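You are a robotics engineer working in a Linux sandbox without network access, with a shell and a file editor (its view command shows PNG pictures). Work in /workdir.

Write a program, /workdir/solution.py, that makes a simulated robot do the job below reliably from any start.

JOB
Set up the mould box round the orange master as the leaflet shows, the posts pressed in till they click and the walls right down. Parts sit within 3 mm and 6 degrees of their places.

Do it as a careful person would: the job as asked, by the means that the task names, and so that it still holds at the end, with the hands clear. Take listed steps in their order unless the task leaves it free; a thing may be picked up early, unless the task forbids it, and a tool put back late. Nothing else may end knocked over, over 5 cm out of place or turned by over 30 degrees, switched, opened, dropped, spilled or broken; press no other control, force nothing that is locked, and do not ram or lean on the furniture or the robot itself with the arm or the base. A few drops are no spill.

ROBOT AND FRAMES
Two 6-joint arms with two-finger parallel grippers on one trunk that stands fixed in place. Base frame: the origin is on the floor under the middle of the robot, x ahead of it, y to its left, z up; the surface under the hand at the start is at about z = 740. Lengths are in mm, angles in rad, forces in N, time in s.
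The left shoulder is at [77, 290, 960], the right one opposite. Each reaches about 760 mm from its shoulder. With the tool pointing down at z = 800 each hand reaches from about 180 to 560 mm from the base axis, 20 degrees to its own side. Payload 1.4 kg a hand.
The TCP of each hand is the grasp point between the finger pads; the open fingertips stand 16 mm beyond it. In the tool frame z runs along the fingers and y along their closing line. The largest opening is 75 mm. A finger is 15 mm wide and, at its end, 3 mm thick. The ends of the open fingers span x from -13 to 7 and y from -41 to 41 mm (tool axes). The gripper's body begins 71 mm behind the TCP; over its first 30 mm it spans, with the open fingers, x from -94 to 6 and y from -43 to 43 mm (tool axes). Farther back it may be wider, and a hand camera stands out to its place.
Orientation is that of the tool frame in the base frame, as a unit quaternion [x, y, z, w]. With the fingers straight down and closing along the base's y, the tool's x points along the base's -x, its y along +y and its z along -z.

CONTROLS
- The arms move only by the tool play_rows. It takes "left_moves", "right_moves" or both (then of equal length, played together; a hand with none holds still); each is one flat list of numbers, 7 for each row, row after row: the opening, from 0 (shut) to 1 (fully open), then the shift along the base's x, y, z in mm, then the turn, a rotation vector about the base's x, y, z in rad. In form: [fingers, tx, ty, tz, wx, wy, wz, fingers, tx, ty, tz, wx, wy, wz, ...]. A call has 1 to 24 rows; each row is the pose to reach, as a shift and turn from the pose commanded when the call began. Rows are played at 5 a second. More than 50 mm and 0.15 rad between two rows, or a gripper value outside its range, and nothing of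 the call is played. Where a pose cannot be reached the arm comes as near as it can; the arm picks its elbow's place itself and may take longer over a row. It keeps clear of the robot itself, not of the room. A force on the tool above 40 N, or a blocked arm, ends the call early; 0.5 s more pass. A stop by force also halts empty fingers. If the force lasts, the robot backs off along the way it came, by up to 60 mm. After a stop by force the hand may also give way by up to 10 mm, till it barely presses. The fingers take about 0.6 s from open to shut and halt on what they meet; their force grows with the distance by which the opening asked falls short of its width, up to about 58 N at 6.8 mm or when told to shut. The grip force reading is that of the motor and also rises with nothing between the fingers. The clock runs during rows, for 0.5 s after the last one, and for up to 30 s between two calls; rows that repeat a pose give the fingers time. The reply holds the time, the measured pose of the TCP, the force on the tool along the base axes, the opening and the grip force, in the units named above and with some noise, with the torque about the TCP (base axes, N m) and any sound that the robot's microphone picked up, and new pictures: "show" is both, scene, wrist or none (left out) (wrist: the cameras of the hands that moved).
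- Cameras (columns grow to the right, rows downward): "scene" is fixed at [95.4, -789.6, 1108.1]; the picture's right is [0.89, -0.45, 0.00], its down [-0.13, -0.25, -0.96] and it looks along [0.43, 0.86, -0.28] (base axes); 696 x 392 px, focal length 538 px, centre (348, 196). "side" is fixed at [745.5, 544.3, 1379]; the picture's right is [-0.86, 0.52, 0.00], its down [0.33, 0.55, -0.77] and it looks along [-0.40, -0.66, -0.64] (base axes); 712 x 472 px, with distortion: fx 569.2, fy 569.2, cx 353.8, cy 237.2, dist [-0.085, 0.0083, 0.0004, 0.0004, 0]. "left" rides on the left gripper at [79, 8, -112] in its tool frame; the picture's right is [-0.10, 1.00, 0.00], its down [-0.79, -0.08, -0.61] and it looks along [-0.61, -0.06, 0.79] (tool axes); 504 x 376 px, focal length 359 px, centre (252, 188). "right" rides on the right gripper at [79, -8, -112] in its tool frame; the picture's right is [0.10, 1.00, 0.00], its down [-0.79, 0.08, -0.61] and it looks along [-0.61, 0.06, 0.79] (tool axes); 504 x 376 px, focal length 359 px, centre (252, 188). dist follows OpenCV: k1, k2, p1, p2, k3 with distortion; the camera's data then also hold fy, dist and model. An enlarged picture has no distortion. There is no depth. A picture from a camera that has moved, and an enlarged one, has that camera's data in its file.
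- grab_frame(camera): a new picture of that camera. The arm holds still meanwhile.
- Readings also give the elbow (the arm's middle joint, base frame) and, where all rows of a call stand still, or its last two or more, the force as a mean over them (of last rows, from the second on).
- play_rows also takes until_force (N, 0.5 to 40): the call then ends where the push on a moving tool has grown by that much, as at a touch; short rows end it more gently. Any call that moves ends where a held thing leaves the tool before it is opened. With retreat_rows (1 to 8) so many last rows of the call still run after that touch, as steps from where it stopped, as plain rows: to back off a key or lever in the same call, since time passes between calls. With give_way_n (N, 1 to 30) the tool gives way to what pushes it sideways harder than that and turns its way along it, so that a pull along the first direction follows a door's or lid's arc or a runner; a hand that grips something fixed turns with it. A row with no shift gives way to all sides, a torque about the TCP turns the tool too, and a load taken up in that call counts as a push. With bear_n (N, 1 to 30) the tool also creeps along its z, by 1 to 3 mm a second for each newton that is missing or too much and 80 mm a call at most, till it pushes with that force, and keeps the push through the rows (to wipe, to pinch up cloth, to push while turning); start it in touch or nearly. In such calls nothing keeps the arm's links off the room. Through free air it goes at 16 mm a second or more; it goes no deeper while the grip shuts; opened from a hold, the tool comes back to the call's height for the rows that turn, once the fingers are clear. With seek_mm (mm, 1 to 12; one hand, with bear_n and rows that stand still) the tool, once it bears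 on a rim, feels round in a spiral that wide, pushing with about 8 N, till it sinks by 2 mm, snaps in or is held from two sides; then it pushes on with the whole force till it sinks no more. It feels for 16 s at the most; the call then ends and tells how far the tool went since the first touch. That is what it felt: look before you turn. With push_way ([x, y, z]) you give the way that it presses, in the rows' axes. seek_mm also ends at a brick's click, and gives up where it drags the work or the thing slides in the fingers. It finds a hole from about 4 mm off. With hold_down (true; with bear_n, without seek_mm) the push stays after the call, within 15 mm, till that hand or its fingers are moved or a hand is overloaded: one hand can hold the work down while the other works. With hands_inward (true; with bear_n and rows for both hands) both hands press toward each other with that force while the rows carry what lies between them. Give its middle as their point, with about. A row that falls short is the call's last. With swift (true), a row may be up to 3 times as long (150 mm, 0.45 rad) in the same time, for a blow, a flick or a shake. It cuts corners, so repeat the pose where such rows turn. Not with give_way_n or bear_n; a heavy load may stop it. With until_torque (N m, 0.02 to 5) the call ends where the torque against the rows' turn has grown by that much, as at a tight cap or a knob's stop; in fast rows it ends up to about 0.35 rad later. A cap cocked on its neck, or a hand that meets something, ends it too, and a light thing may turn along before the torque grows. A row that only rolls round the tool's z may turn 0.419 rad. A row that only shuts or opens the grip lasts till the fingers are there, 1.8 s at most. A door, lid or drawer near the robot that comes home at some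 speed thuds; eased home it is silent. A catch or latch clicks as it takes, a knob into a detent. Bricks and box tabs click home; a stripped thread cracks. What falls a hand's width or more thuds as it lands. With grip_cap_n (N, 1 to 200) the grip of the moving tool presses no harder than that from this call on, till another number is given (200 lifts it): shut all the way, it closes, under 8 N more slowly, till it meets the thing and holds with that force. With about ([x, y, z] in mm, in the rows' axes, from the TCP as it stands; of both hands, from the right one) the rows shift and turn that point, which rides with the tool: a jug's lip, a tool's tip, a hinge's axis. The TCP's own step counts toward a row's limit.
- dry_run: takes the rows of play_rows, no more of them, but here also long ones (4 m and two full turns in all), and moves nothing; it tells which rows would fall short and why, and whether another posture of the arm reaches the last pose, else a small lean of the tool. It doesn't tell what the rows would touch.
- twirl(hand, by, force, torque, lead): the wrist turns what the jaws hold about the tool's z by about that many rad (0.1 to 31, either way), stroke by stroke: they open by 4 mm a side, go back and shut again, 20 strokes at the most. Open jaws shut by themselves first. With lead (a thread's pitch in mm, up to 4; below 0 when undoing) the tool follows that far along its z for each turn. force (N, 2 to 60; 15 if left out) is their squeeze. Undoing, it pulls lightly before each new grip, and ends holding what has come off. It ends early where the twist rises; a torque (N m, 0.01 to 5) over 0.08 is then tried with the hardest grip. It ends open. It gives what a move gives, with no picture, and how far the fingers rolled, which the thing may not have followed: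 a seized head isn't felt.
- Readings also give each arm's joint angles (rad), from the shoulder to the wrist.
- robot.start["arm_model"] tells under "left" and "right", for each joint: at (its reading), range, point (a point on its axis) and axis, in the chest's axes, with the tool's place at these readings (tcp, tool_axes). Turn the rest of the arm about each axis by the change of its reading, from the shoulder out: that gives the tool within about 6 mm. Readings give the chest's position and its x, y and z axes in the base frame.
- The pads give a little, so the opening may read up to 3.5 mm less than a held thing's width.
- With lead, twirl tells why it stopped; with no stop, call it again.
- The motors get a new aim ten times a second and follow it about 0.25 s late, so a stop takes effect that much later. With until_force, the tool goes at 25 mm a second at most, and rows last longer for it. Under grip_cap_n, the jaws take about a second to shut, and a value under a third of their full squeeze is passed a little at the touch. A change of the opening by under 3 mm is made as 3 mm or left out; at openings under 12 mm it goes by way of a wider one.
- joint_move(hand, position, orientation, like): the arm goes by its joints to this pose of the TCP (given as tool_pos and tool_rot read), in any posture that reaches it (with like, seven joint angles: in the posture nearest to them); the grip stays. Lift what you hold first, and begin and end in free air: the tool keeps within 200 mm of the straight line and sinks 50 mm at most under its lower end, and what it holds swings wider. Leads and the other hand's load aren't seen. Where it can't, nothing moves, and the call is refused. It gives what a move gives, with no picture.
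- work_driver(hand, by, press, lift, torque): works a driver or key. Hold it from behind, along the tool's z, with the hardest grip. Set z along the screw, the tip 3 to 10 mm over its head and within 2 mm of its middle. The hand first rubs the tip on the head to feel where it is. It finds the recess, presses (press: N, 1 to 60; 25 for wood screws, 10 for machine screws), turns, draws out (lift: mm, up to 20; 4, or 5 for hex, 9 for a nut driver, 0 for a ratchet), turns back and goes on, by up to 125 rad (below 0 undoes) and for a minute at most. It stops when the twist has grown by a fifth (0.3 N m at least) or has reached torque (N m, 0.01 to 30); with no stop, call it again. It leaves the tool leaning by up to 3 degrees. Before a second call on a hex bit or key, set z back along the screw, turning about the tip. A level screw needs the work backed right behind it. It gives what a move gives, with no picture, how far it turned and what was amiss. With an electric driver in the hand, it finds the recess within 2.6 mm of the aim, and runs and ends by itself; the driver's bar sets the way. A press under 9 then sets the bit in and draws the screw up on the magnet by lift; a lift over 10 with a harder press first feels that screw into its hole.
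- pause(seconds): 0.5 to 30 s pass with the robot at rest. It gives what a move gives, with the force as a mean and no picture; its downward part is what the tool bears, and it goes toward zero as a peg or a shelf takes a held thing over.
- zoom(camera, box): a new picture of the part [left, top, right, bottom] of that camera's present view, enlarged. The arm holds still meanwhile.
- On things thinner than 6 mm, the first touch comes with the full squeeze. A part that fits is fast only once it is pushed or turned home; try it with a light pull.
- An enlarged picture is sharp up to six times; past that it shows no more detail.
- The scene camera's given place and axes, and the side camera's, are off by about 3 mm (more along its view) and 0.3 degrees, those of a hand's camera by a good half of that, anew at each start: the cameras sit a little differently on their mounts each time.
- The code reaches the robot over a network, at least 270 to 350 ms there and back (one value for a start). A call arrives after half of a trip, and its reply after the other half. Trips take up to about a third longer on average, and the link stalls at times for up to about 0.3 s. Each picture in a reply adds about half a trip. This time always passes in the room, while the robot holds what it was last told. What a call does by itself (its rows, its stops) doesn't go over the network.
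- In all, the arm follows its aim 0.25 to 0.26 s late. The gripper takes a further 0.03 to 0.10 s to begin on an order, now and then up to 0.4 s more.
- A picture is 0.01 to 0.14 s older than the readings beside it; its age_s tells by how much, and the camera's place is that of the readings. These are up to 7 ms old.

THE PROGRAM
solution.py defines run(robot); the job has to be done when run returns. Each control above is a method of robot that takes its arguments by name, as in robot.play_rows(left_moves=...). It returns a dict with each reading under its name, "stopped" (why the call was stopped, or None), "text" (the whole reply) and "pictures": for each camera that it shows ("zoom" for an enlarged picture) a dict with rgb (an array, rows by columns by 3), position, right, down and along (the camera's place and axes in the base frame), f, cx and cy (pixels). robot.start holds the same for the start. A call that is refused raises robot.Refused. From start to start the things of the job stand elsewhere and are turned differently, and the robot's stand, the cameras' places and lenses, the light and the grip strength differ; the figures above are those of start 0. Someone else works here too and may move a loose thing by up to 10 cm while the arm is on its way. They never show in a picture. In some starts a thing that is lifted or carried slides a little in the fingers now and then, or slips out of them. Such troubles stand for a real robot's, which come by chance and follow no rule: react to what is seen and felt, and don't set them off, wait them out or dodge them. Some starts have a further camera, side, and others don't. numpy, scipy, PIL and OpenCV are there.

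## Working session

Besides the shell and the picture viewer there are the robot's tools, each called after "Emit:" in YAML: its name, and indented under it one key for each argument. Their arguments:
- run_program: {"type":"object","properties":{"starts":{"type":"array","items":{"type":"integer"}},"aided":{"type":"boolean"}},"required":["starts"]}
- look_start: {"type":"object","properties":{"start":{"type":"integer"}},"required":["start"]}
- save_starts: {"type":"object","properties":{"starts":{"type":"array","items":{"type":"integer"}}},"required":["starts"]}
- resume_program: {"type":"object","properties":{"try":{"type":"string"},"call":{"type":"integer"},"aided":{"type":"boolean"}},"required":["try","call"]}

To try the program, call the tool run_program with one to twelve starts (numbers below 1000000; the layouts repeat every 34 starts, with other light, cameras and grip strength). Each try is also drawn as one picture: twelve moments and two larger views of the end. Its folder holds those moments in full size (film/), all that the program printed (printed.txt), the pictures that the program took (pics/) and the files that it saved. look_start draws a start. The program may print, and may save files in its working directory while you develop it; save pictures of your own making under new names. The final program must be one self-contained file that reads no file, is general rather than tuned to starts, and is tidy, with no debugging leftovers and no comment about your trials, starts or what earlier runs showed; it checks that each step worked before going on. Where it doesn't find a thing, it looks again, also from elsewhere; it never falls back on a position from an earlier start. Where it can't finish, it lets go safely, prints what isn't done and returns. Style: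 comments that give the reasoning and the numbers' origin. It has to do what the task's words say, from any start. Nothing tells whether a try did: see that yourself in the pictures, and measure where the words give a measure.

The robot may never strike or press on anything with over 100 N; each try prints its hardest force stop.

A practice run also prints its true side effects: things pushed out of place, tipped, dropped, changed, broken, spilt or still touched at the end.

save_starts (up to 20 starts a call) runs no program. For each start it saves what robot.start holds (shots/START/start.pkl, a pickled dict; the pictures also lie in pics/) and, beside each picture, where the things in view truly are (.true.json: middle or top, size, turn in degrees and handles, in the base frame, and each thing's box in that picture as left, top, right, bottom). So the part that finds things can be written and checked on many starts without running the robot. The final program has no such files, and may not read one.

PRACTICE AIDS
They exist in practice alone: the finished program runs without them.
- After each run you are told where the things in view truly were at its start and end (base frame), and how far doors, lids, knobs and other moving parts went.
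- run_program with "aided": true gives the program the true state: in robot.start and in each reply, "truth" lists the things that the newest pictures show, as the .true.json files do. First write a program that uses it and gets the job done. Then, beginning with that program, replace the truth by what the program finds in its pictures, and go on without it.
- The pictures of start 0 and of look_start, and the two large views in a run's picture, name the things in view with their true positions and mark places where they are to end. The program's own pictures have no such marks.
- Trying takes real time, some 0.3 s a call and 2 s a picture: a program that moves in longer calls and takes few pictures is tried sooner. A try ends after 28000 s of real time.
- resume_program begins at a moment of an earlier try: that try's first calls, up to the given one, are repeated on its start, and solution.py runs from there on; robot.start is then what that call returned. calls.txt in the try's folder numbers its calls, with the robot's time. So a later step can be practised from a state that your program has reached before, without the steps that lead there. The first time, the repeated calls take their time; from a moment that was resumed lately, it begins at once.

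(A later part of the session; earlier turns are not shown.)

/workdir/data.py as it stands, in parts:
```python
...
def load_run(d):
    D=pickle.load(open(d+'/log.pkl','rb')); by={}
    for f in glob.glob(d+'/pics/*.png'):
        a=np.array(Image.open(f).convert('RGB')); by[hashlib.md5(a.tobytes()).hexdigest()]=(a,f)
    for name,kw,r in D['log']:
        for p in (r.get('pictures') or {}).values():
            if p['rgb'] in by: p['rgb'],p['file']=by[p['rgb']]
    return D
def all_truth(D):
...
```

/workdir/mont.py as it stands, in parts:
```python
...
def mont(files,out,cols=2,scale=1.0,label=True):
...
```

```bash
cd /workdir && cat src/c_parts.py src/d_plan.py
```

```text
# ---------------------------------------------------------------- the things of the job (sizes in mm)

TABLE = 740.0
PLATE_TOP, HOLDER_TOP = 16.0, 20.0
SOCKETS = [(x, y) for x in (-55, 55) for y in (-42, 42)]
HOLDER_SOCKETS = [(x, y) for x in (-26, 26) for y in (-26, 26)]


def add_sockets(shape, places, z):
    for at in places:
        shape.loop(rectangle(7.4, 7.4, z, at), 4, 1.5, 0.5)
        shape.loop(rectangle(6.2, 6.2, z - 1.25, at), 3, 1.5)


def slab(hx, hy, top):
    """A block with rounded corners and a 1 mm chamfer round its top."""
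    shape = Shape().solid(np.vstack([rectangle(hx, hy, 0), rectangle(hx, hy, top - 1.5)]))
    shape.loop(rectangle(hx, hy, top - 1), 7, 7, 0.5)
    shape.loop(rectangle(hx - 1, hy - 1, top), 7, 7, 0.5)
    shape.loop(rectangle(hx, hy, 0.3), 7, 7)
    return shape


def plate_shape():
    shape = slab(85, 70, PLATE_TOP)
    add_sockets(shape, SOCKETS, PLATE_TOP)
    shape.circle(2.75, 24, 6)
    shape.flank(4, 17, 4, 21.5, 2)
    return shape


def post_holder_shape():
    shape = slab(52, 52, HOLDER_TOP)
    add_sockets(shape, HOLDER_SOCKETS, HOLDER_TOP)
    return shape


def funnel_holder_shape():
    shape = slab(28, 28, 24)
    shape.circle(6.2, 22.7, 12)
    return shape


def post_shape():
    """Origin at the shoulder: a core with four corner bars, tapered on top, and the tenon below."""
    shape = Shape().solid(box_corners((-5, 5), (-5, 5), (0, 54)))
    shape.solid(np.vstack([rectangle(6, 6, 0), rectangle(6, 6, -8), rectangle(5, 5, -9)]))
    for k in range(4):
        R = rot_z(k * np.pi / 2)
        low, mid, top = (np.array([[s, s, z], [10, s, z], [10, 10, z], [s, 10, z]]) @ R.T
                         for s, z in ((2.85, 0), (2.85, 53), (4.45, 56)))
        shape.solid(np.vstack([low, mid, top]))
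        shape.loop(top, 2, 0.7)
        shape.line(low[2], top[2], 4, 1)
        for i in (1, 3):
            shape.line(low[i], mid[i], 4, 1, 0.7)
            shape.line(low[i], low[2], 2, 0.7)
        shape.line(R @ [6, 6, 0], R @ [6, 6, -8], 2.3, 0.7)
        shape.line(R @ [5, -2.85, 54], R @ [5, 2.85, 54], 2.2, 0.7, 0.7)
    shape.loop(rectangle(5, 5, -9), 2, 0.7, 0.7)
    shape.loop(rectangle(6, 6, -8), 2.2, 0.7, 0.7)
    return shape


def wall_shape(half, notch):
    """Origin in the middle of the lower edge; x runs along the wall."""
    rim = [(half, 0), (half, 52), *notch, *[(-x, z) for x, z in notch[::-1]], (-half, 52), (-half, 0)]
    shape = Shape().solid(box_corners((-half, half), (-2.5, 2.5), (0, min(z for _, z in rim[1:-1]))))
    for sign in (-1, 1):
        if notch:
            shape.solid([[sign * x, y, z] for x, z in rim[:4] for y in (-2.5, 2.5)])
        shape.loop(np.array([[x, sign * 2.5, z] for x, z in rim]), 3.5, 0.7)
    for x, z in rim:
        shape.line([x, -2.5, z], [x, 2.5, z], 1.2, 0.7)
    return shape


def bridge_shape():
    """Origin on the ground between the feet; the bar spans z 9 to 18."""
    shape = Shape().solid(box_corners((-69, 69), (-13, 13), (9, 17.5)))
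    shape.loop(rectangle(68.8, 12.8, 17.7), 3.5, 1)
    for sign in (-1, 1):
        foot = [(58.1, 9), (61.1, 0), (69, 0), (69, 17.5)]
        shape.solid([[sign * x, y, z] for x, z in foot for y in (-13, 13)])
        shape.line([-58, sign * 13, 9], [58, sign * 13, 9], 4, 1)
        shape.line([sign * 69, -13, 0], [sign * 69, 13, 0], 3, 1)
        for (x0, z0), (x1, z1) in zip(foot, foot[1:]):
            for y in (-13, 13):
                shape.line([sign * x0, y, z0], [sign * x1, y, z1], 2.5, 0.7)
    shape.circle(7.5, 18, 12, 0.5)
    shape.circle(6.2, 16.7, 16)
    return shape


def funnel_shape():
    """Origin at the tip of the spout."""
    shape = Shape().solid(np.vstack([ring(24, 46, 32), ring(24, 35, 32), ring(10.4, 16.7, 32), ring(10.4, 15, 32)]))
    shape.solid(np.vstack([ring(5.75, 15), ring(5.75, 0)]))
    shape.circle(24, 46, 36)
    shape.circle(22.1, 46, 36, 0.7)
    shape.circle(24, 35, 30, 0.5)
    shape.circle(10.4, 15, 18, 0.7)
    shape.circle(5.6, 0.3, 14)
    shape.flank(24, 35, 24, 46, 3)
    shape.flank(10.4, 16.7, 24, 35, 6)
    shape.flank(5.75, 1, 5.75, 15, 4)
    return shape


def master_shape():
    shape = Shape().solid(np.vstack([ring(23.3, 1, 32), ring(23.3, 30, 32), ring(21.8, 32, 32)]))
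    shape.circle(21.8, 32, 36)
    shape.circle(19.2, 32, 36)
    shape.circle(23.3, 1, 36, 0.5)
    shape.flank(23.3, 2, 23.3, 29, 7)
    return shape


def hold(tip, tilt, lean=0.0, skew=0.0):
    """Tool pose in a part's axes: the fingers close along y and end at `tip`.

    A tilt (degrees) above 0 lowers the hand's camera; lean and skew set the pads askew on the part.
    """
    R = rot_z(skew * DEG) @ rot([lean * DEG, 0, 0]) @ rot([0, -tilt * DEG, 0]) @ np.diag([-1.0, 1, -1])
    return pose(R, tip - R @ [1, 0, 16])


class Kind:
    """A kind of thing: its looks, its like turns about z, the ways it rests and the ways to hold it."""

    def __init__(self, name, shape, colour, turns, rests, grips=()):
        self.name, self.shape, self.colour = name, shape, colour
        self.turns = np.array([pose(rot_z(2 * np.pi * k / turns)) for k in range(turns)])
        self.round = turns > 4
        self.corners = np.vstack(shape.corners)
        self.middle = (self.corners.min(0) + self.corners.max(0)) / 2
        self.bulk = Shape().solid(self.corners)
        self.rests = [pose(R, [*-(R @ self.middle)[:2], TABLE + (-(self.corners @ R[2]).min() if z is None else z)])
                      for R, z in rests]
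        self.holds = np.array([T for T, _, _ in grips])
        self.widths = np.array([width for _, width, _ in grips])
        self.costs = np.array([cost for _, _, cost in grips])

    def skin(self, rest):
        """Points of a resting thing that show its colour from wherever above it is seen."""
        corners = apply(rest, self.corners)
        low, high = corners.min(0), corners.max(0)
        points = np.random.default_rng(0).uniform(low + [1, 1, 0.45 * (high - low)[2]], high - 1, (400, 3))
        points = points[self.shape.distance(apply(inv(rest), points)) < -0.8][:24]
        if self.colour == "metal":          # its sides mirror the table
            points[:, 2] = high[2]
        return points


def post_grips():
    grips = [(hold([0, 0, 32], tilt), 20, abs(tilt) / 40) for tilt in (0, 12, 24, 36, 48, -12, -24)]
    # Held at about 50 degrees, a post can be both taken off the table and stood up.
    grips += [(hold([2.5, 0, z], -tilt), 20, 1.5) for tilt in (42, 48, 54) for z in (36, 42)]
    # From straight above, a lying post can only be laid elsewhere: by its sides or by its ends.
    grips += [(hold([-2.5 * np.sign(tilt), 0, z], tilt), 20, abs(z - 28) / 20 + abs(abs(tilt) - 90) / 40)
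              for tilt in (-70, -90, -110, 70, 90, 110) for z in (8, 18, 28, 38, 48)]
    return grips + [(pose(rot([a, 0, 0]), [0, 0, 23.5]) @ hold([0, 0, -3], 0), 65, 2.5) for a in (-np.pi / 2, np.pi / 2)]


def wall_grips():
    return [(hold([x, 0, 33], tilt, lean), 5, abs(tilt) / 40 + abs(x) / 30 + (lean / 3) ** 2)
            for tilt in (0, 12, 24, 36, 48, 58, -12, -24) for x in (-10, 0, 10) for lean in (0, -3, 3)]


def bridge_grips():
    return [(hold([x, 0, 7], tilt, 0, skew), round(26 / np.cos(skew * DEG) + 24 * abs(np.tan(skew * DEG))),
             abs(tilt) / 40 + abs(x) / 30 + abs(skew) / 5)
            for tilt in (0, 15, 30, 42, 50, 57, -15) for x in (0, -22, 22, -50, 50) for skew in (0, -15, 15, -30, 30, -42, 42)]


def cup_grips(width, heights):
    """The fingertips pass the axis by 6 mm, so that the pads' faces hold the widest part."""
    return [(hold([1 + 6 * np.sin(tilt * DEG), 0, z], tilt), width, abs(tilt - 10) / 40 + (z - heights[0]) / 8)
            for tilt in (0, 10, 20, 28, 36, 43, 50, 57, -12) for z in heights]


LEVEL, ON_SIDE = np.eye(3), rot([0, np.pi / 2, 0])
PLATE = Kind("base plate", plate_shape(), "dark", 2, [(LEVEL, 0)])
POST = Kind("post", post_shape(), "metal", 4, [(LEVEL, HOLDER_TOP), (ON_SIDE, None)], post_grips())
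MASTER = Kind("master", master_shape(), "orange", 24, [(LEVEL, 0)], cup_grips(46.6, (14, 21)))
WHITE = Kind("white wall", wall_shape(49.5, []), "white", 2, [(LEVEL, 8)], wall_grips())
BLUE = Kind("blue wall", wall_shape(36.5, [(15.1, 52), (13.7, 48)]), "blue", 2, [(LEVEL, 8)], wall_grips())
BRIDGE = Kind("bridge", bridge_shape(), "yellow", 2, [(LEVEL, 0)], bridge_grips())
FUNNEL = Kind("funnel", funnel_shape(), "red", 24, [(LEVEL, 0), (LEVEL, 9)], cup_grips(48, (29, 34)))
POST_HOLDER = Kind("post holder", post_holder_shape(), "brown", 4, [(LEVEL, 0)])
WALL_HOLDER = Kind("wall holder", slab(58, 96, HOLDER_TOP), "brown", 2, [(LEVEL, 0)])
FUNNEL_HOLDER = Kind("funnel holder", funnel_holder_shape(), "brown", 4, [(LEVEL, 0)])

# The leaflet's steps in their order, with the parts' places in the plate's axes.
STEPS = [(POST, [pose(None, [x, y, PLATE_TOP]) for x, y in SOCKETS]),
         (MASTER, [pose(None, [0, 0, PLATE_TOP])]),
         (WHITE, [pose(None, [0, y, PLATE_TOP]) for y in (-42, 42)]),
         (BLUE, [pose(rot_z(np.pi / 2), [x, 0, PLATE_TOP]) for x in (-55, 55)]),
         (BRIDGE, [pose(None, [0, 0, PLATE_TOP + 39])]),
         (FUNNEL, [pose(None, [0, 0, PLATE_TOP + 42])])]


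class Thing:
    def __init__(self, kind, T):
        self.kind, self.T = kind, T
        self.place = None               # its place in the plate's axes, once it is built in

    @property
    def middle(self):
        return apply(self.T, self.kind.middle)


# ---------------------------------------------------------------- the hand (tool axes)

def hand_solids(width):
    """Corners of the convex pieces of the hand at this opening."""
    sections = [[(6.5, 2.5, 16), (-4.5, 2.5, 16)], [(6.5, 6, 0), (-20, 4, 0)], [(6.5, 13, -22), (-42, 7, -22)],
                [(6.5, 18, -35), (-60, 10, -35)], [(6.5, 22, -48), (-93, 12, -48)], [(6.5, 23, -72), (-93, 23, -72)]]
    solids = [np.array([[x, sign * (width / 2 + y * outer), z] for x, y, z in a + b for outer in (0, 1)])
              for a, b in zip(sections, sections[1:]) for sign in (-1, 1)]
    solids.append(box_corners((-94, 7), (-43, 43), (-100, -62)))
    solids.append(np.vstack([ring(31, z, 8) for z in (-100, -200)]) + [-44, 0, 0])
    solids.append(box_corners((72, 102), (-22, 22), (-137, -107)))      # the camera, on either hand
    solids.append(box_corners((-15, 72), (-13, 13), (-132, -120)))      # its stalk
    return solids


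@lru_cache(None)
def hand_shape(width):
    shape = Shape()
    for corners in hand_solids(width)[:11]:
        shape.solid(corners)
    return shape


@lru_cache(None)
def hand_points(width):
    """Points on the hand's edges and across its faces, and the room that each should keep."""
    points = []
    for corners in hand_solids(width):
        step = 4 if corners[:, 2].max() > -30 else 9
        for face in ConvexHull(corners).simplices:
            for a, b in zip(corners[face], corners[np.roll(face, 1)]):
                points.append(np.linspace(a, b, 2 + int(np.linalg.norm(b - a) / step)))
    points = np.unique(np.vstack(points).round(1), axis=0)
    # Errors of the tool's angle count the more the farther a point is from the fingertips.
    return points, np.minimum(np.linalg.norm(points - [0, 0, 16], axis=1) / 30, 4)


def finger_edges():
    """The edges that a hand's camera sees of its fully open fingers."""
    shape = Shape()
    for sign in (-1, 1):
        side = np.array([1, sign, 1])
        shape.line(side * [5.3, 41.7, 8.4], side * [5.3, 45.0, -10.6], 1.5, 1)
        shape.line(side * [5.3, 45.0, -10.6], side * [5.3, 63.8, -55.6], 2.3, 2)
        shape.line(side * [-12.6, 37.5, 8.4], side * [-41.8, 38.8, -27.6], 2.4, 2)
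        shape.line(side * [3.8, 37.5, 15], side * [-4.2, 37.5, 15], 1.1, 0.5)
    return shape


# ---------------------------------------------------------------- where the hand fits

ROOM = 10.0         # more room than this makes no difference
PLAYS = (9, 4)      # gap between each open finger and the part: as wanted, and in a tight spot


def clearance(tools, width, things, extra=None):
    """For each tool pose the least room (mm) between the hand, with `extra` points, and things or furniture."""
    points, keep_off = hand_points(int(width))
    if extra is not None:
        points, keep_off = np.vstack([points, extra]), np.r_[keep_off, np.full(len(extra), 4.0)]
    top = max([TABLE] + [apply(thing.T, thing.kind.corners)[:, 2].max() for thing in things]) + ROOM
    room = np.full(len(tools), ROOM)
    for first in range(0, len(tools), 200):
        some = tools[first:first + 200]
        world = (points @ some[:, :3, :3].transpose(0, 2, 1) + some[:, None, :3, 3]).astype(np.float32)
        x, z = world[:, :, 0], world[:, :, 2]
        platform = np.maximum(x - 175, z - 905)       # the robot's own, which ends at x 160, z 890
        least = (np.minimum(z - TABLE, platform) - keep_off).min(1)
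        which, point = np.nonzero((z < top) & (least > -ROOM)[:, None])
        low = world[which, point]
        for thing in things:
            reach = np.linalg.norm(thing.kind.corners - thing.kind.middle, axis=1).max() + ROOM
            near = ((low - thing.middle.astype(np.float32)) ** 2).sum(1) < reach ** 2
            if near.any():
                distance = thing.kind.bulk.distance(apply(inv(thing.T), low[near]))
                np.minimum.at(least, which[near], distance - keep_off[point[near]])
        room[first:first + 200] = np.minimum(least, ROOM)
    return room


def tool_costs(arm, tools, width, things, rise):
    """How awkward each tool pose is (inf: impossible), and the opening to use; it must rise straight by `rise`."""
    raised = tools.copy()
    raised[:, 2, 3] += rise
    q, margin = arm.solve(tools)
    margin = np.minimum(margin, arm.solve(raised)[1])
    # Past 60 degrees the wrist's yaw nears the posture where pitch and roll are one axis.
    able = np.flatnonzero((margin > 0.03) & (tools[:, 2, 2] < -0.4) & (np.abs(q[:, 4] - np.pi / 2) < 1.1))
    costs, openings = np.full(len(tools), np.inf), np.zeros(len(tools))
    for play, extra in zip(PLAYS, (0, 1)):
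        opening = min(width + 2 * play, 75)
        room = clearance(tools[able], opening, things)
        cost = np.where(room > 1, extra + 4 / np.maximum(room, 1) + 0.12 / np.minimum(margin[able], 0.5), np.inf)
        better = cost < costs[able]
        costs[able[better]], openings[able[better]] = cost[better], opening
        able = able[room < ROOM / 2]
    return costs, openings


def grip_costs(arm, kind, poses, things, rise, wanted=None):
    """For each of the part's poses and each way to hold it: the cost, tool pose and opening of its best like turn."""
    tools = np.asarray(poses)[:, None, None] @ kind.turns[None, None] @ kind.holds[None, :, None]
    costs, openings = np.full(tools.shape[:3], np.inf), np.zeros(tools.shape[:3])
    for width in np.unique(kind.widths):
        some = (kind.widths == width) & (True if wanted is None else wanted)
        if some.any():
            found = tool_costs(arm, tools[:, some].reshape(-1, 4, 4), width, things, rise)
            costs[:, some], openings[:, some] = (a.reshape(len(tools), -1, len(kind.turns)) for a in found)
    i, j = np.indices(costs.shape[:2])
    best = costs.argmin(2)
    return costs[i, j, best], tools[i, j, best], openings[i, j, best]
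```

```bash
cd /workdir && cat src/e_arm.py src/dev_log.py exp5.py build.sh
```

```text
# ---------------------------------------------------------------- moving an arm

class Arm:
    """One arm. Its commands are kept as joint angles, since friction and give are the joints' own."""
    LAG = np.array([0.3, 0.8, 0.42, 0.35, 0.33, 0.35]) * DEG       # a sliding joint stops this short of its aim
    STIFFNESS = np.array([75, 75, 75, 11, 11, 11]) * 1000.0        # N mm per rad that the aim lies off

    def __init__(self, robot, side):
        self.robot, self.side = robot, side
        self.motors = Kinematics(robot.start, side)     # as the robot reckons
        self.true = Kinematics(robot.start, side)       # with the offsets that the pictures show
        self.solve = self.true.inverse
        self.read(robot.start)
        self.aim, self.aim_known, self.opening = self.q, False, 75.0
        read_tool = pose(Rotation.from_quat(robot.start[side + "_tool_rot"]).as_matrix(), robot.start[side + "_tool_pos"])
        self.given_mount = self.mount = inv(read_tool) @ View(robot.start["pictures"][side]).pose
        self.held = self.in_hand = None

    def read(self, reply):
        self.q = np.array(reply[self.side + "_joint angles"])[Kinematics.USED]
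        self.width = reply[self.side + "_gripper_width"]
        self.reply = reply

    @property
    def tool(self):
        return self.true.forward(self.q)

    def play(self, aims, **options):
        """Plays joint aims, one a row; steps over the limit for a row are split."""
        rows = []
        for a, b in zip([self.aim, *aims], aims):
            shift, turn = gap(self.motors.forward(a), self.motors.forward(b))
            n = 1 + int(max(np.linalg.norm(shift) / 46, np.linalg.norm(turn) / 0.14))
            rows += list(np.linspace(a, b, n + 1)[1:])
        for first in range(0, len(rows), 24):
            start, some = self.motors.forward(self.aim), rows[first:first + 24]
            moves = [float(v) for T in self.motors.chain(some)[0] for v in np.r_[self.opening / 75, np.r_[gap(start, T)]]]
            self.read(self.robot.play_rows(**{self.side + "_moves": moves}, **options))
            if self.reply["stopped"]:
                # The robot has set its own aim near where the arm stands.
                self.aim, self.aim_known = self.q, False
                return False
            self.aim = some[-1]
        return True

    def take_aim(self):
        """In free air: rows are relative to the robot's aim, which only joint_move sets outright."""
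        T = self.motors.forward(self.aim)
        try:
            self.read(self.robot.joint_move(hand=self.side, position=T[:3, 3].tolist(),
                                            orientation=Rotation.from_matrix(T[:3, :3]).as_quat().tolist(),
                                            like=np.insert(self.aim, 2, 0).tolist()))
            self.aim_known = True
        except self.robot.Refused:
            pass

    def follow(self, path, step=40.0, **options):
        """Goes along joint angles (n, 6) at about `step` mm a row, each aim led by its joint's lag."""
        path = np.vstack([self.q, path])
        tools = self.true.chain(path)[0]
        turns = np.linalg.norm(np.diff(path, axis=0), axis=1)
        way = np.r_[0, np.cumsum(np.maximum(np.linalg.norm(np.diff(tools[:, :3, 3], axis=0), axis=1), 300 * turns) + 1e-6)]
        n = int(np.ceil(way[-1] / step)) + 2
        speed = np.minimum(np.minimum(np.arange(n) + 1, n - np.arange(n)), 3.0)
        stops = np.r_[0, np.cumsum(speed)] * way[-1] / speed.sum()
        rows = np.stack([np.interp(stops, way, joint) for joint in path.T], 1)
        aims, lead, turned = [], np.zeros(6), rows[0]
        for row in rows[1:]:
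            # A joint that has hardly anywhere to go is left sticking where it is.
            going = np.abs(row - turned) > 0.15 * DEG
            lead, turned = np.where(going, np.sign(row - turned) * self.LAG, lead), np.where(going, row, turned)
            aims.append(row + lead)
        return self.play(aims + aims[-1:] * 2, **options)      # the arm needs 0.9 s to come to rest

    def line(self, start, end):
        """Joint angles along the straight way between two tool poses."""
        return self.solve([between(start, end, s) for s in np.linspace(0, 1, 9)[1:]])[0]

    def straight(self, goal, step=20.0, **options):
        return self.follow(self.line(self.tool, goal), step, **options)

    def lowest(self, tools):
        """How high the hand and what it holds are at their lowest, over the table or the robot's platform."""
        points = np.vstack(hand_solids(self.opening) + ([apply(self.in_hand, self.held.kind.corners)] if self.held else []))
        world = points @ tools[:, :3, :3].transpose(0, 2, 1) + tools[:, None, :3, 3]
        return (world[:, :, 2] - 70 * np.clip((195 - world[:, :, 0]) / 20, 0, 1)).min(1)

    def lifted(self, q, height):
        """The same postures, raised as far as needed to clear a height; at full reach they come inward."""
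        tools = self.true.chain(q)[0]
        for _ in range(3):
            tools[:, 2, 3] += np.maximum(height - self.lowest(self.true.chain(q)[0]), 0)
            q = self.solve(tools)[0]
        return q

    def travel(self, goal, height, **options):
        """Up to a height that clears the things, across by the joints, and down to the goal."""
        if not self.aim_known:
            self.straight(self.true.forward(self.lifted(self.q, height)))
            self.take_aim()
        across = self.lifted(np.linspace(*self.lifted(np.vstack([self.q, self.solve(goal)[0]]), height), 25), height)
        first, last = self.true.chain(across[[0, -1]])[0]
        return self.follow(np.vstack([self.line(self.tool, first), across, self.line(last, goal)]), **options)

    def grip(self, opening, **options):
        self.opening = opening
        return self.play([self.aim], **options)

    def facing(self, target, distance, azimuth, slant, roll=0.0):
        """Tool pose that shows the target clear of the fingers, looking toward `azimuth`, `slant` off the vertical."""
        ray = unit(self.mount[:3, :3] @ [0, -0.24, 1])        # the middle of the picture's upper half
        R = rot_z(azimuth) @ rot([0, np.arcsin(-ray[0]) - slant, 0]) @ np.diag([-1.0, 1, -1]) @ rot(roll * ray)
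        return pose(R, target - R @ (self.mount[:3, 3] + distance * ray))

    def bearing(self, point):
        return np.arctan2(*(point - self.true.origin)[1::-1])

    def view(self, picture):
        """The picture, with the camera where it truly is."""
        view = View(picture)
        view.q = self.motors.inverse(view.pose @ inv(self.given_mount))[0][0]
        view.tool = self.true.forward(view.q)
        view.pose = view.tool @ self.mount
        view.covers = [(hand_shape(round(self.width)), view.tool, 1.5)]
        return view

    def picture(self):
        return self.view(self.robot.grab_frame(camera=self.side)["pictures"][self.side])

# ---------------------------------------------------------------- development only
import pickle, hashlib, time as _time, traceback, signal, threading, os, sys
WALL_LIMIT = globals().get("WALL_LIMIT", 600)
CPU_GAP_LIMIT = 90
def _strip(r):
    out = dict(r)
    out["pictures"] = {c: dict(p, rgb=hashlib.md5(np.ascontiguousarray(p["rgb"]).tobytes()).hexdigest()) for c, p in (r.get("pictures") or {}).items()}
    return out
class Watchdog(BaseException):
    pass
class Logged:
    def __init__(self, robot):
        self.r = robot; self.start = robot.start; self.Refused = robot.Refused
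        self.log = [("start", {}, _strip(robot.start))]
        self.notes = []; self.t0 = _time.time(); self.cpu = _time.process_time(); self.wait = {}
    def note(self, *a):
        self.notes.append((len(self.log) - 1,) + a)
    def __getattr__(self, name):
        f = getattr(self.r, name)
        def call(**kw):
            t = _time.time()
            if t - self.t0 > WALL_LIMIT: raise Watchdog("wall limit")
            try:
                r = f(**kw)
            except self.Refused as e:
                self.log.append((name, kw, {"refused": str(e)})); raise
            finally:
                self.cpu = _time.process_time()
            w = self.wait.setdefault(name, [0, 0.0]); w[0] += 1; w[1] = round(w[1] + _time.time() - t, 1)
            self.log.append((name, kw, _strip(r)))
            return r
        return call
    def save(self):
        pickle.dump({"log": self.log, "notes": self.notes}, open("log.pkl", "wb"))
_run = run
def run(robot):
    global LOG
    L = LOG = Logged(robot)
    t0 = _time.process_time()
    done = threading.Event(); main = threading.main_thread().ident
    def guard():
        while not done.wait(5):
            if _time.process_time() - L.cpu > CPU_GAP_LIMIT or _time.time() - L.t0 > WALL_LIMIT + 90:
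                print("WATCHDOG"); traceback.print_stack(sys._current_frames()[main], file=sys.stdout); L.save(); sys.stdout.flush(); os._exit(1)
    threading.Thread(target=guard, daemon=True).start()
    try:
        _run(L)
    except Watchdog as e:
        print("WATCHDOG", e)
    finally:
        done.set(); L.save()
        print("cpu %.0f s, wall %.0f s, %d calls" % (_time.process_time() - t0, _time.time() - L.t0, len(L.log) - 1), L.wait)
WALL_LIMIT = 200
def run(robot):
    arms = [Arm(robot, "left"), Arm(robot, "right")]
    plate = [t for t in robot.start["truth"] if t["name"] == "mould base plate"][0]
    c = np.array(plate["centre"]); c[2] = 756
    def park(a): a.travel(pose(rot_z(0.4 * a.true.sign) @ np.diag([-1.0, 1, -1]), [290, 440 * np.sign(a.true.origin[1]), 960]), 870)
    arms[1].travel(pose(rot_z(-0.5) @ np.diag([-1.0, 1, -1]), [290, -440, 960]), 870)
    for a, ys in zip(arms, ((130, 350), (-50, -250))):
        for dist, daz, slant, roll in ((290, 0, 25, 0), (250, 35, 35, 15), (250, -35, 35, -15), (260, 0, 52, 0), (250, 0, 15, 60), (250, 0, 15, -60), (330, 0, 35, 0)):
            for more in range(0, 40, 5):
                T = a.facing(c, dist, a.bearing(c) + daz * DEG, (slant + more) * DEG, roll * DEG)
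                if a.solve(T)[1][0] > 0.05: break
            a.travel(T, 860); robot.note("lag", a.side, a.solve(T)[0][0], a.q.copy(), a.aim.copy()); a.picture(); robot.note("cal", a.side, more)
        for y, xs in zip(ys, ((330, 490, 650), (650, 490, 330))):
            for x in xs:
                p = np.array([x, y, 740.0])
                for slant in range(5, 70, 5):
                    T = a.facing(p, 340, a.bearing(p), slant * DEG)
                    if a.solve(T)[1][0] > 0.05: break
                a.travel(T, 860); robot.note("lag", a.side, a.solve(T)[0][0], a.q.copy(), a.aim.copy()); a.picture(); robot.note("survey", a.side, slant)
        s = np.sign(a.true.origin[1])
        a.travel(pose(rot_z(0.5 * s) @ np.diag([-1.0, 1, -1]), [290, 440 * s, 960]), 870)
#!/bin/sh
# build.sh [extra files...]: development build with the logging wrapper
cd /workdir && cat src/[a-z]_*.py "$@" src/dev_log.py > solution.py && python3 -m py_compile solution.py
```

```bash
cd /workdir && cat dev.py data.py t2.py feas.py truth.py mont.py
```

```text
import json,glob,pickle,hashlib,os,sys,time
from PIL import Image
from mont import mont
def load_src(*names):
    for n in (names or [f for f in sorted(glob.glob('/workdir/src/[a-z]_*.py'))]):
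        exec(compile(open(n).read(),n,'exec'),globals())
load_src()
np.set_printoptions(precision=2,suppress=True,linewidth=190)
def load_pic(f):
    p=json.load(open(f[:-4]+'.json')); p['rgb']=np.array(Image.open(f).convert('RGB')); return p
def draw(view,items,scale=2,img=None,dot=1):
    im=cv2.resize(view.rgb[:,:,::-1],None,fx=scale,fy=scale,interpolation=cv2.INTER_CUBIC) if img is None else img
    for it in items:
        shape,T=it[:2]; cov=it[2] if len(it)>2 else (); col=it[3] if len(it)>3 else (0,255,0)
        p,t,w=visible_edges(view,shape,T,cov)
        for u in view.project(apply(T,p)):
            cv2.circle(im,tuple(np.round(((u+0.5)*scale-0.5)*16).astype(int)),int(16*dot),col,-1,cv2.LINE_AA,4)
    return im
def shape_fit(make,par,views,Ts,free,schedule=((12,2.0),(8,1.5),(4,1.0),(2.5,0.7),(2,0.7),(1.5,0.7)),prior=(30,0.1),covers=None,verbose=True):
    """fit shape parameters and one pose per view"""
    par=dict(par); Ts=[T.copy() for T in Ts]; n=len(free); T0=[T.copy() for T in Ts]; p0=dict(par)
    for reach,sigma in schedule:
        S=make(**par); D=[make(**dict(par,**{k:par[k]+1e-3})) for k in free]
        data=[]
        for i,(v,T) in enumerate(zip(views,Ts)):
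            eye=apply(inv(T),v.pose[:3,3]); P,Tn,W=S.edges(eye)
            p,t,w=visible_edges(v,S,T,covers[i] if covers else ())
            if len(p)==0: data.append(None); continue
            idx=np.array([np.abs(P-x).sum(1).argmin() for x in p])
            loc,px,nr=outline(v,T,p,t); J=twist_rows(v,loc,nr,T[:3,3])
            Js=np.stack([(J[:,:3]*((d.edges(eye)[0][idx]-p)@T[:3,:3].T/1e-3)).sum(1) for d in D],1) if n else np.zeros((len(p),0))
            data.append((J,Js,w,*edge_candidates(v,px,nr,reach,sigma)))
        N=n+6*len(Ts); x=np.zeros(N)
        for width in np.geomspace(reach*0.6,max(reach*0.25,0.5),5):
            H=np.zeros((N,N)); g=np.zeros(N); sup=[]
            H[np.arange(n),np.arange(n)]=1/3.0**2; g[:n]=[(p0[k]-par[k])/9 for k in free]
            for i,d in enumerate(data):
                s=slice(n+6*i,n+6*i+6); L=np.diag([prior[0]**-2.]*3+[prior[1]**-2.]*3); H[s,s]+=L; g[s]+=L@np.r_[gap(Ts[i],T0[i])]
                if d is None: sup.append(0); continue
                J,Js,w,o,st=d; ix=np.r_[np.arange(n),np.arange(N)[s]]; A=np.c_[Js,J]
                m,c=soft_match(o,st,A@x[ix],width); ww=w*c/width**2
                H[np.ix_(ix,ix)]+=A.T@(A*ww[:,None]); g[ix]+=A.T@(ww*m); sup.append((c*w).sum()/w.sum())
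            x=np.linalg.solve(H,g)
        for k,d in zip(free,x[:n]): par[k]+=d
        Ts=[nudged(T,x[n+6*i:n+6*i+3],x[n+6*i+3:n+6*i+6]) for i,T in enumerate(Ts)]
    if verbose: print({k:round(float(par[k]),2) for k in free},'sd',np.sqrt(np.diag(np.linalg.inv(H)))[:n],'support',np.array(sup))
    return par,Ts,np.array(sup)
from feas import *
class Fake:
    def __init__(s,start): s.start=start
def load_run(d):
    D=pickle.load(open(d+'/log.pkl','rb')); by={}
    for f in glob.glob(d+'/pics/*.png'):
        a=np.array(Image.open(f).convert('RGB')); by[hashlib.md5(a.tobytes()).hexdigest()]=(a,f)
    for name,kw,r in D['log']:
        for p in (r.get('pictures') or {}).values():
            if p['rgb'] in by: p['rgb'],p['file']=by[p['rgb']]
    return D
def all_truth(D):
    seen={}
    for name,kw,r in D['log']:
        for t in r.get('truth') or []:
            if 'size' in t: seen[(t['name'],tuple(np.round(np.array(t['centre'])/8)))]=t
    out=[]
    for t in seen.values():
        if not any(o['name']==t['name'] and np.linalg.norm(np.subtract(o['centre'],t['centre']))<5 for o in out): out.append(t)
    return out
RUNS=sorted(glob.glob('runs/00[89]_start*'))
def setup(d):
    D=load_run(d); rob=Fake(D['log'][0][2]); arms={s:Arm(rob,s) for s in('left','right')}
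    cal=pickle.load(open('cals.pkl','rb'))[d]
    for s,a in arms.items(): a.true.offsets,a.mount=cal[s]
    pics=[(kw['camera'],r['pictures'][kw['camera']]) for n,kw,r in D['log'] if n=='grab_frame']
    views=[arms[c].view(p) for c,p in pics]
    things=true_things(all_truth(D)); P=[t for t in things if t.kind is PLATE][0].T
    rng=np.random.default_rng(0)
    Q=max((fit(views[6],PLATE.shape,nudged(P,rng.normal(size=3)*[6,6,0],np.zeros(3)),(20,20,.1,.01,.01,4),12) for r in range(12)),key=lambda x:x[1])[0]
    for t in things: t.T=Q@inv(P)@t.T
    return arms,views,things
RUNS=[r for r in RUNS if not r.endswith('45')]
from data import *
from scipy.optimize import least_squares
F=finger_edges(); out={}
for d in RUNS:
    D=load_run(d); rob=Fake(D['log'][0][2]); arms={s:Arm(rob,s) for s in('left','right')}
    things=true_things(all_truth(D)); P=[t for t in things if t.kind is PLATE][0].T
    views=[(kw['camera'],r['pictures'][kw['camera']]) for n,kw,r in D['log'] if n=='grab_frame']
    msg=''
    for s,a in arms.items():
        res=[]
        for p in [rob.start['pictures'][s]]+[p for c,p in views if c==s][7:]:
            v=a.view(p); v.covers=[]
            T,sup=fit(v,F,v.tool,(2,2,2,.15,.15,.15),5,axes=v.tool[:3,:3]); res.append(np.r_[(inv(v.tool)@T)[:3,3],sup])
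        res=np.array(res); msg+=' %s sd %s'%(res.mean(0),res.std(0)[:3])
        a.mount=pose(None,-np.median(res,0)[:3])@a.given_mount
    print(d[-2:],msg)
    S=[]
    for s,a in arms.items():
        for p in [p for c,p in views if c==s][:7]:
            v=a.view(p); best=max((fit(v,PLATE.shape,nudged(P,np.random.randn(3)*[8,8,3],np.zeros(3)),(20,20,10,3,3,4),r) for r in (25,15,15,15,10,10)),key=lambda x:x[1])
            if best[1]>0.35: S.append((a,v.q,inv(v.pose)@best[0],best[1]))
    def res(x):
        arms['left'].true.offsets=x[:6]*DEG; arms['right'].true.offsets=x[6:12]*DEG
        Pl=nudged(P,[x[12],x[13],0],[0,0,x[14]*DEG])
        return np.concatenate([np.r_[gap(Pl,a.true.forward(q)@a.mount@M)]*[1,1,1,300,300,300] for a,q,M,_ in S]+[x[:12]/2])
    r=least_squares(res,np.zeros(15),loss='soft_l1'); e=res(r.x)[:-12].reshape(-1,6)
    print('  ',len(S),'sup %.2f'%np.median([s[3] for s in S]),r.x,'rms',np.sqrt((e**2).mean(0)))
    out[d]={s:(a.true.offsets,a.mount) for s,a in arms.items()}
pickle.dump(out,open('cals.pkl','wb'))
from dev import *
from truth import truth
st=pickle.load(open('shots/0/start.pkl','rb'))
class A:
    def __init__(s,side): s.side=side; s.K=Kinematics(st,side); s.solve=s.K.inverse
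arms=[A('left'),A('right')]
KN={'mould base plate':PLATE,'fluted master model':MASTER,'long white wall':WHITE,'notched blue wall':BLUE,'yellow bridge bar':BRIDGE,'red pouring funnel':FUNNEL,'slotted corner post':POST,'post holder':POST_HOLDER,'wall holder':WALL_HOLDER,'funnel holder':FUNNEL_HOLDER}
def true_things(L,flip=0):
    out=[]
    for t in L:
        k=KN.get(t['name'])
        if k is None: continue
        R=rot_z(t['yaw']*DEG); c=np.array(t['centre'],float)
        if k is POST and t['tilt']>45: R=R@rot_z(flip*np.pi)@ON_SIDE
        m=k.middle if k is not PLATE else np.array([0,0,12.])
        if k in (POST_HOLDER,WALL_HOLDER,FUNNEL_HOLDER,MASTER,BRIDGE): T=pose(R,[c[0],c[1],t['foot_top_z'][0]])
        else: T=pose(R,c-R@m)
        out.append(Thing(k,T))
    W=[t for t in out if t.kind in (WHITE,BLUE)]
    if len(W)==4 and not any(t.kind is WALL_HOLDER for t in out):
        c=np.mean([w.T[:3,3] for w in W],0); out.append(Thing(WALL_HOLDER,pose(W[0].T[:3,:3],[c[0],c[1],740])))
    return out
if __name__=='__main__':
  print(len(hand_points(38)[0]))
  RISE={POST:22,MASTER:18,WHITE:62,BLUE:62,BRIDGE:20,FUNNEL:25}
  for s in range(34):
    t0=time.time()
    things=true_things(truth(s),s%2); plate=[t for t in things if t.kind is PLATE][0]; msg=[]
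    for kind,places in STEPS:
        places=list(places); parts=[t for t in things if t.kind is kind]
        parts.sort(key=lambda t:t.T[2,2])
        for p in parts:
            others=[t for t in things if t is not p]; best=(np.inf,); pk=pl=np.inf
            for a in arms:
                c0=grip_costs(a,kind,[p.T],others,18)[0][0]+kind.costs
                c1=grip_costs(a,kind,[plate.T@P for P in places],others,RISE[kind])[0]
                pk=min(pk,c0.min()); pl=min(pl,(c1+kind.costs).min())
                c=c0+c1; i,j=np.unravel_index(c.argmin(),c.shape)
                if c[i,j]<best[0]: best=(c[i,j],a.side,i,j)
            tag=kind.name[:2]+('L' if p.T[2,2]<.5 else '')
            msg.append(tag+(':%.0f%s'%(best[0],best[1][0]) if best[0]<np.inf else ':[%.0f|%.0f]'%(pk,pl)))
            P=places.pop(best[2] if best[0]<np.inf else 0); p.T=plate.T@P
    print(s,np.round(plate.T[:2,3]),' '.join(msg),'%.0fs'%(time.time()-t0),flush=True)
import json,glob
def truth(s):
    seen=set(); out=[]
    for f in sorted(glob.glob(f'/workdir/shots/{s}/pics/*.true.json')):
        for t in json.load(open(f))['things']:
            if 'centre' not in t: 
                k=json.dumps({a:b for a,b in t.items() if a!='box'})
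            else: k=(t['name'],tuple(t['centre']))
            if k in seen: continue
            seen.add(k); out.append(t)
    return out
import sys,cv2,numpy as np
def mont(files,out,cols=2,scale=1.0,label=True):
    ims=[cv2.imread(f) if isinstance(f,str) else f for f in files]
    h=max(i.shape[0] for i in ims); w=max(i.shape[1] for i in ims)
    rows=(len(ims)+cols-1)//cols
    M=np.zeros((rows*h,cols*w,3),np.uint8)
    for k,i in enumerate(ims):
        i=i.copy()
        if label and isinstance(files[k],str):
            cv2.putText(i,'/'.join(files[k].split('/')[-3::2]),(3,14),0,0.45,(0,0,0),3); cv2.putText(i,'/'.join(files[k].split('/')[-3::2]),(3,14),0,0.45,(0,255,255),1)
        M[k//cols*h:k//cols*h+i.shape[0],k%cols*w:k%cols*w+i.shape[1]]=i
    if scale!=1: M=cv2.resize(M,None,fx=scale,fy=scale,interpolation=cv2.INTER_AREA if scale<1 else cv2.INTER_CUBIC)
    cv2.imwrite(out,M)
if __name__=='__main__':
    mont(sys.argv[4:],sys.argv[1],int(sys.argv[2]),float(sys.argv[3]))
```

View /workdir/start0/pics/000_scene.png

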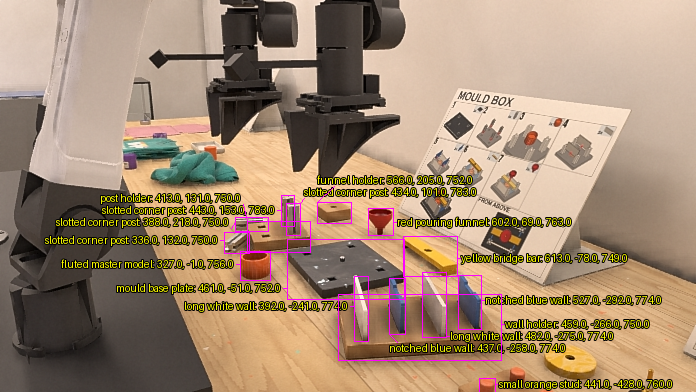

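```bash
cd /workdir && ls runs runs/009_start35 runs/009_start35/pics | head -120; cat t3.py; python3 -c "
from data import *
D=load_run('runs/009_start35')
fs=[r['pictures'][kw['camera']]['file'] for n,kw,r in D['log'] if n=='grab_frame']
mont(fs[7:13]+fs[20:26],'pics/m.png',4,0.9)
for t in all_truth(D): print(t)
"
```

```text
runs:
003_start0
004_start0
004_start2
005_start0
006_start0
007_start1
007_start2
008_start34
009_start35
009_start36
009_start37
009_start38
009_start39
009_start40
009_start41
009_start42
009_start43
009_start44
009_start45
009_start46

runs/009_start35:
calls.txt
film
film.png
log.pkl
pics
printed.txt
solution.py

runs/009_start35/pics:
000_left.json
000_left.png
000_right.json
000_right.png
000_scene.json
000_scene.png
000_side.json
000_side.png
009_left.json
009_left.png
011_left.json
011_left.png
014_left.json
014_left.png
016_left.json
016_left.png
019_left.json
019_left.png
024_left.json
024_left.png
027_left.json
027_left.png
029_left.json
029_left.png
032_left.json
032_left.png
034_left.json
034_left.png
037_left.json
037_left.png
039_left.json
039_left.png
042_left.json
042_left.png
046_right.json
046_right.png
048_right.json
048_right.png
051_right.json
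051_right.png
053_right.json
053_right.png
056_right.json
056_right.png
060_right.json
060_right.png
063_right.json
063_right.png
065_right.json
065_right.png
068_right.json
068_right.png
070_right.json
070_right.png
073_right.json
073_right.png
075_right.json
075_right.png
077_right.json
077_right.png
from data import *
import collections
C=collections.defaultdict(list); E=collections.defaultdict(list)
for d in RUNS:
    arms,views,things=setup(d)
    for v in views[7:13]+views[20:]:
        for t in things:
            k=t.kind; n=len(visible_edges(v,k.shape,t.T,v.covers)[0])
            if n<0.85*len(k.shape.edges(apply(inv(t.T),v.pose[:3,3]))[0][~k.shape.hides(apply(inv(t.T),v.pose[:3,3]),k.shape.edges(apply(inv(t.T),v.pose[:3,3]))[0],-0.12)]): continue
            cands=[t.T]+([t.T@pose(None,k.middle)@pose(rot([np.pi,0,0]))@pose(None,-k.middle)] if t.T[2,2]<.5 else [])
            T,sup=max((fit(v,k.shape,nudged(c,np.random.randn(3)*[2,2,0],np.zeros(3)),(5,5,1,.3,.3,2),4) for c in cands for _ in range(4)),key=lambda x:x[1])
            name=k.name+('L' if t.T[2,2]<.5 else '')
            C[name].append(sample(v.tints(),v.project(k.skin(T)))); E[name].append(np.r_[sup,apply(T,k.middle)-t.middle])
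    C['all'].append(views[11].tints()[:120].reshape(-1,3)[::50])
for n in C:
    c=np.vstack(C[n]); q=np.percentile(c,[3,15,50,85,97],axis=0)
    print('%-14s'%n,len(C[n]),'u',q[:,0],'v',q[:,1],'l',q[:,2], ('sup %s err %s'%(np.percentile(np.array(E[n])[:,0],[3,20,50,90]),np.array(E[n])[:,1:].std(0))) if E[n] else '')
{'name': 'mould base plate', 'centre': [397.0, -4.0, 752.0], 'size': [170.0, 140.0, 24.0], 'yaw': 161.0, 'tilt': 0, 'foot_top_z': [740.0, 764.0]}
{'name': 'fluted master model', 'centre': [564.0, 156.0, 756.0], 'size': [47.0, 47.0, 32.0], 'yaw': 128.0, 'tilt': 0, 'foot_top_z': [740.0, 772.0]}
{'name': 'long white wall', 'centre': [448.0, -191.0, 774.0], 'size': [99.0, 5.0, 52.0], 'yaw': -114.0, 'tilt': 0, 'foot_top_z': [748.0, 800.0]}
{'name': 'notched blue wall', 'centre': [492.0, -210.0, 774.0], 'size': [73.0, 5.0, 52.0], 'yaw': -114.0, 'tilt': 0, 'foot_top_z': [748.0, 800.0]}
{'name': 'long white wall', 'centre': [536.0, -230.0, 774.0], 'size': [99.0, 5.0, 52.0], 'yaw': -114.0, 'tilt': 0, 'foot_top_z': [748.0, 800.0]}
{'name': 'notched blue wall', 'centre': [580.0, -249.0, 774.0], 'size': [73.0, 5.0, 52.0], 'yaw': -114.0, 'tilt': 0, 'foot_top_z': [748.0, 800.0]}
{'name': 'yellow bridge bar', 'centre': [585.0, -41.0, 749.0], 'size': [138.0, 26.0, 18.0], 'yaw': -76.0, 'tilt': 0, 'foot_top_z': [740.0, 758.0]}
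{'name': 'red pouring funnel', 'centre': [677.0, 235.0, 763.0], 'size': [48.0, 48.0, 46.0], 'yaw': 45.0, 'tilt': 0, 'foot_top_z': [740.0, 786.0]}
{'name': 'slotted corner post', 'centre': [366.0, 222.0, 750.0], 'size': [20.0, 20.0, 65.0], 'yaw': 125.0, 'tilt': 90, 'foot_top_z': [740.0, 760.0]}
{'name': 'slotted corner post', 'centre': [360.0, 163.0, 750.0], 'size': [20.0, 20.0, 65.0], 'yaw': 147.0, 'tilt': 90, 'foot_top_z': [740.0, 760.0]}
{'name': 'slotted corner post', 'centre': [479.0, 270.0, 750.0], 'size': [20.0, 20.0, 65.0], 'yaw': 139.0, 'tilt': 90, 'foot_top_z': [740.0, 760.0]}
{'name': 'slotted corner post', 'centre': [478.0, 164.0, 783.0], 'size': [20.0, 20.0, 65.0], 'yaw': -90.0, 'tilt': 0, 'foot_top_z': [751.0, 816.0]}
{'name': 'wall holder', 'centre': [514.0, -220.0, 750.0], 'size': [116.0, 192.0, 20.0], 'yaw': -114.0, 'tilt': 0, 'foot_top_z': [740.0, 760.0]}
{'name': 'small orange stud', 'centre': [441.0, -378.0, 760.0], 'size': [16.0, 16.0, 20.0], 'yaw': -90.0, 'tilt': 0, 'foot_top_z': [750.0, 770.0]}
{'name': 'small orange stud', 'centre': [483.0, -378.0, 760.0], 'size': [16.0, 16.0, 20.0], 'yaw': -90.0, 'tilt': 0, 'foot_top_z': [750.0, 770.0]}
{'name': 'large teal stud', 'centre': [441.0, -420.0, 760.0], 'size': [21.0, 21.0, 20.0], 'yaw': -90.0, 'tilt': 0, 'foot_top_z': [750.0, 770.0]}
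{'name': 'small orange stud', 'centre': [441.0, -462.0, 760.0], 'size': [16.0, 16.0, 20.0], 'yaw': -90.0, 'tilt': 0, 'foot_top_z': [750.0, 770.0]}
{'name': 'stud holder', 'centre': [462.0, -420.0, 749.0], 'size': [126.0, 84.0, 18.0], 'yaw': -90.0, 'tilt': 0, 'foot_top_z': [740.0, 758.0]}
{'name': 'post holder', 'centre': [452.0, 190.0, 750.0], 'size': [104.0, 104.0, 20.0], 'yaw': -90.0, 'tilt': 0, 'foot_top_z': [740.0, 760.0]}
{'name': 'funnel holder', 'centre': [566.0, 255.0, 752.0], 'size': [56.0, 56.0, 24.0], 'yaw': -90.0, 'tilt': 0, 'foot_top_z': [740.0, 764.0]}
{'name': 'mould box leaflet', 'centre': [776.0, -52.0, 873.0], 'size': [420.0, 193.0, 265.0], 'yaw': -93.0, 'tilt': 0, 'foot_top_z': [740.0, 1005.0]}
{'name': 'yellow centre cover', 'centre': [579.0, -365.0, 745.0], 'size': [57.0, 57.0, 10.0], 'yaw': -90.0, 'tilt': 0, 'foot_top_z': [740.0, 750.0]}
```

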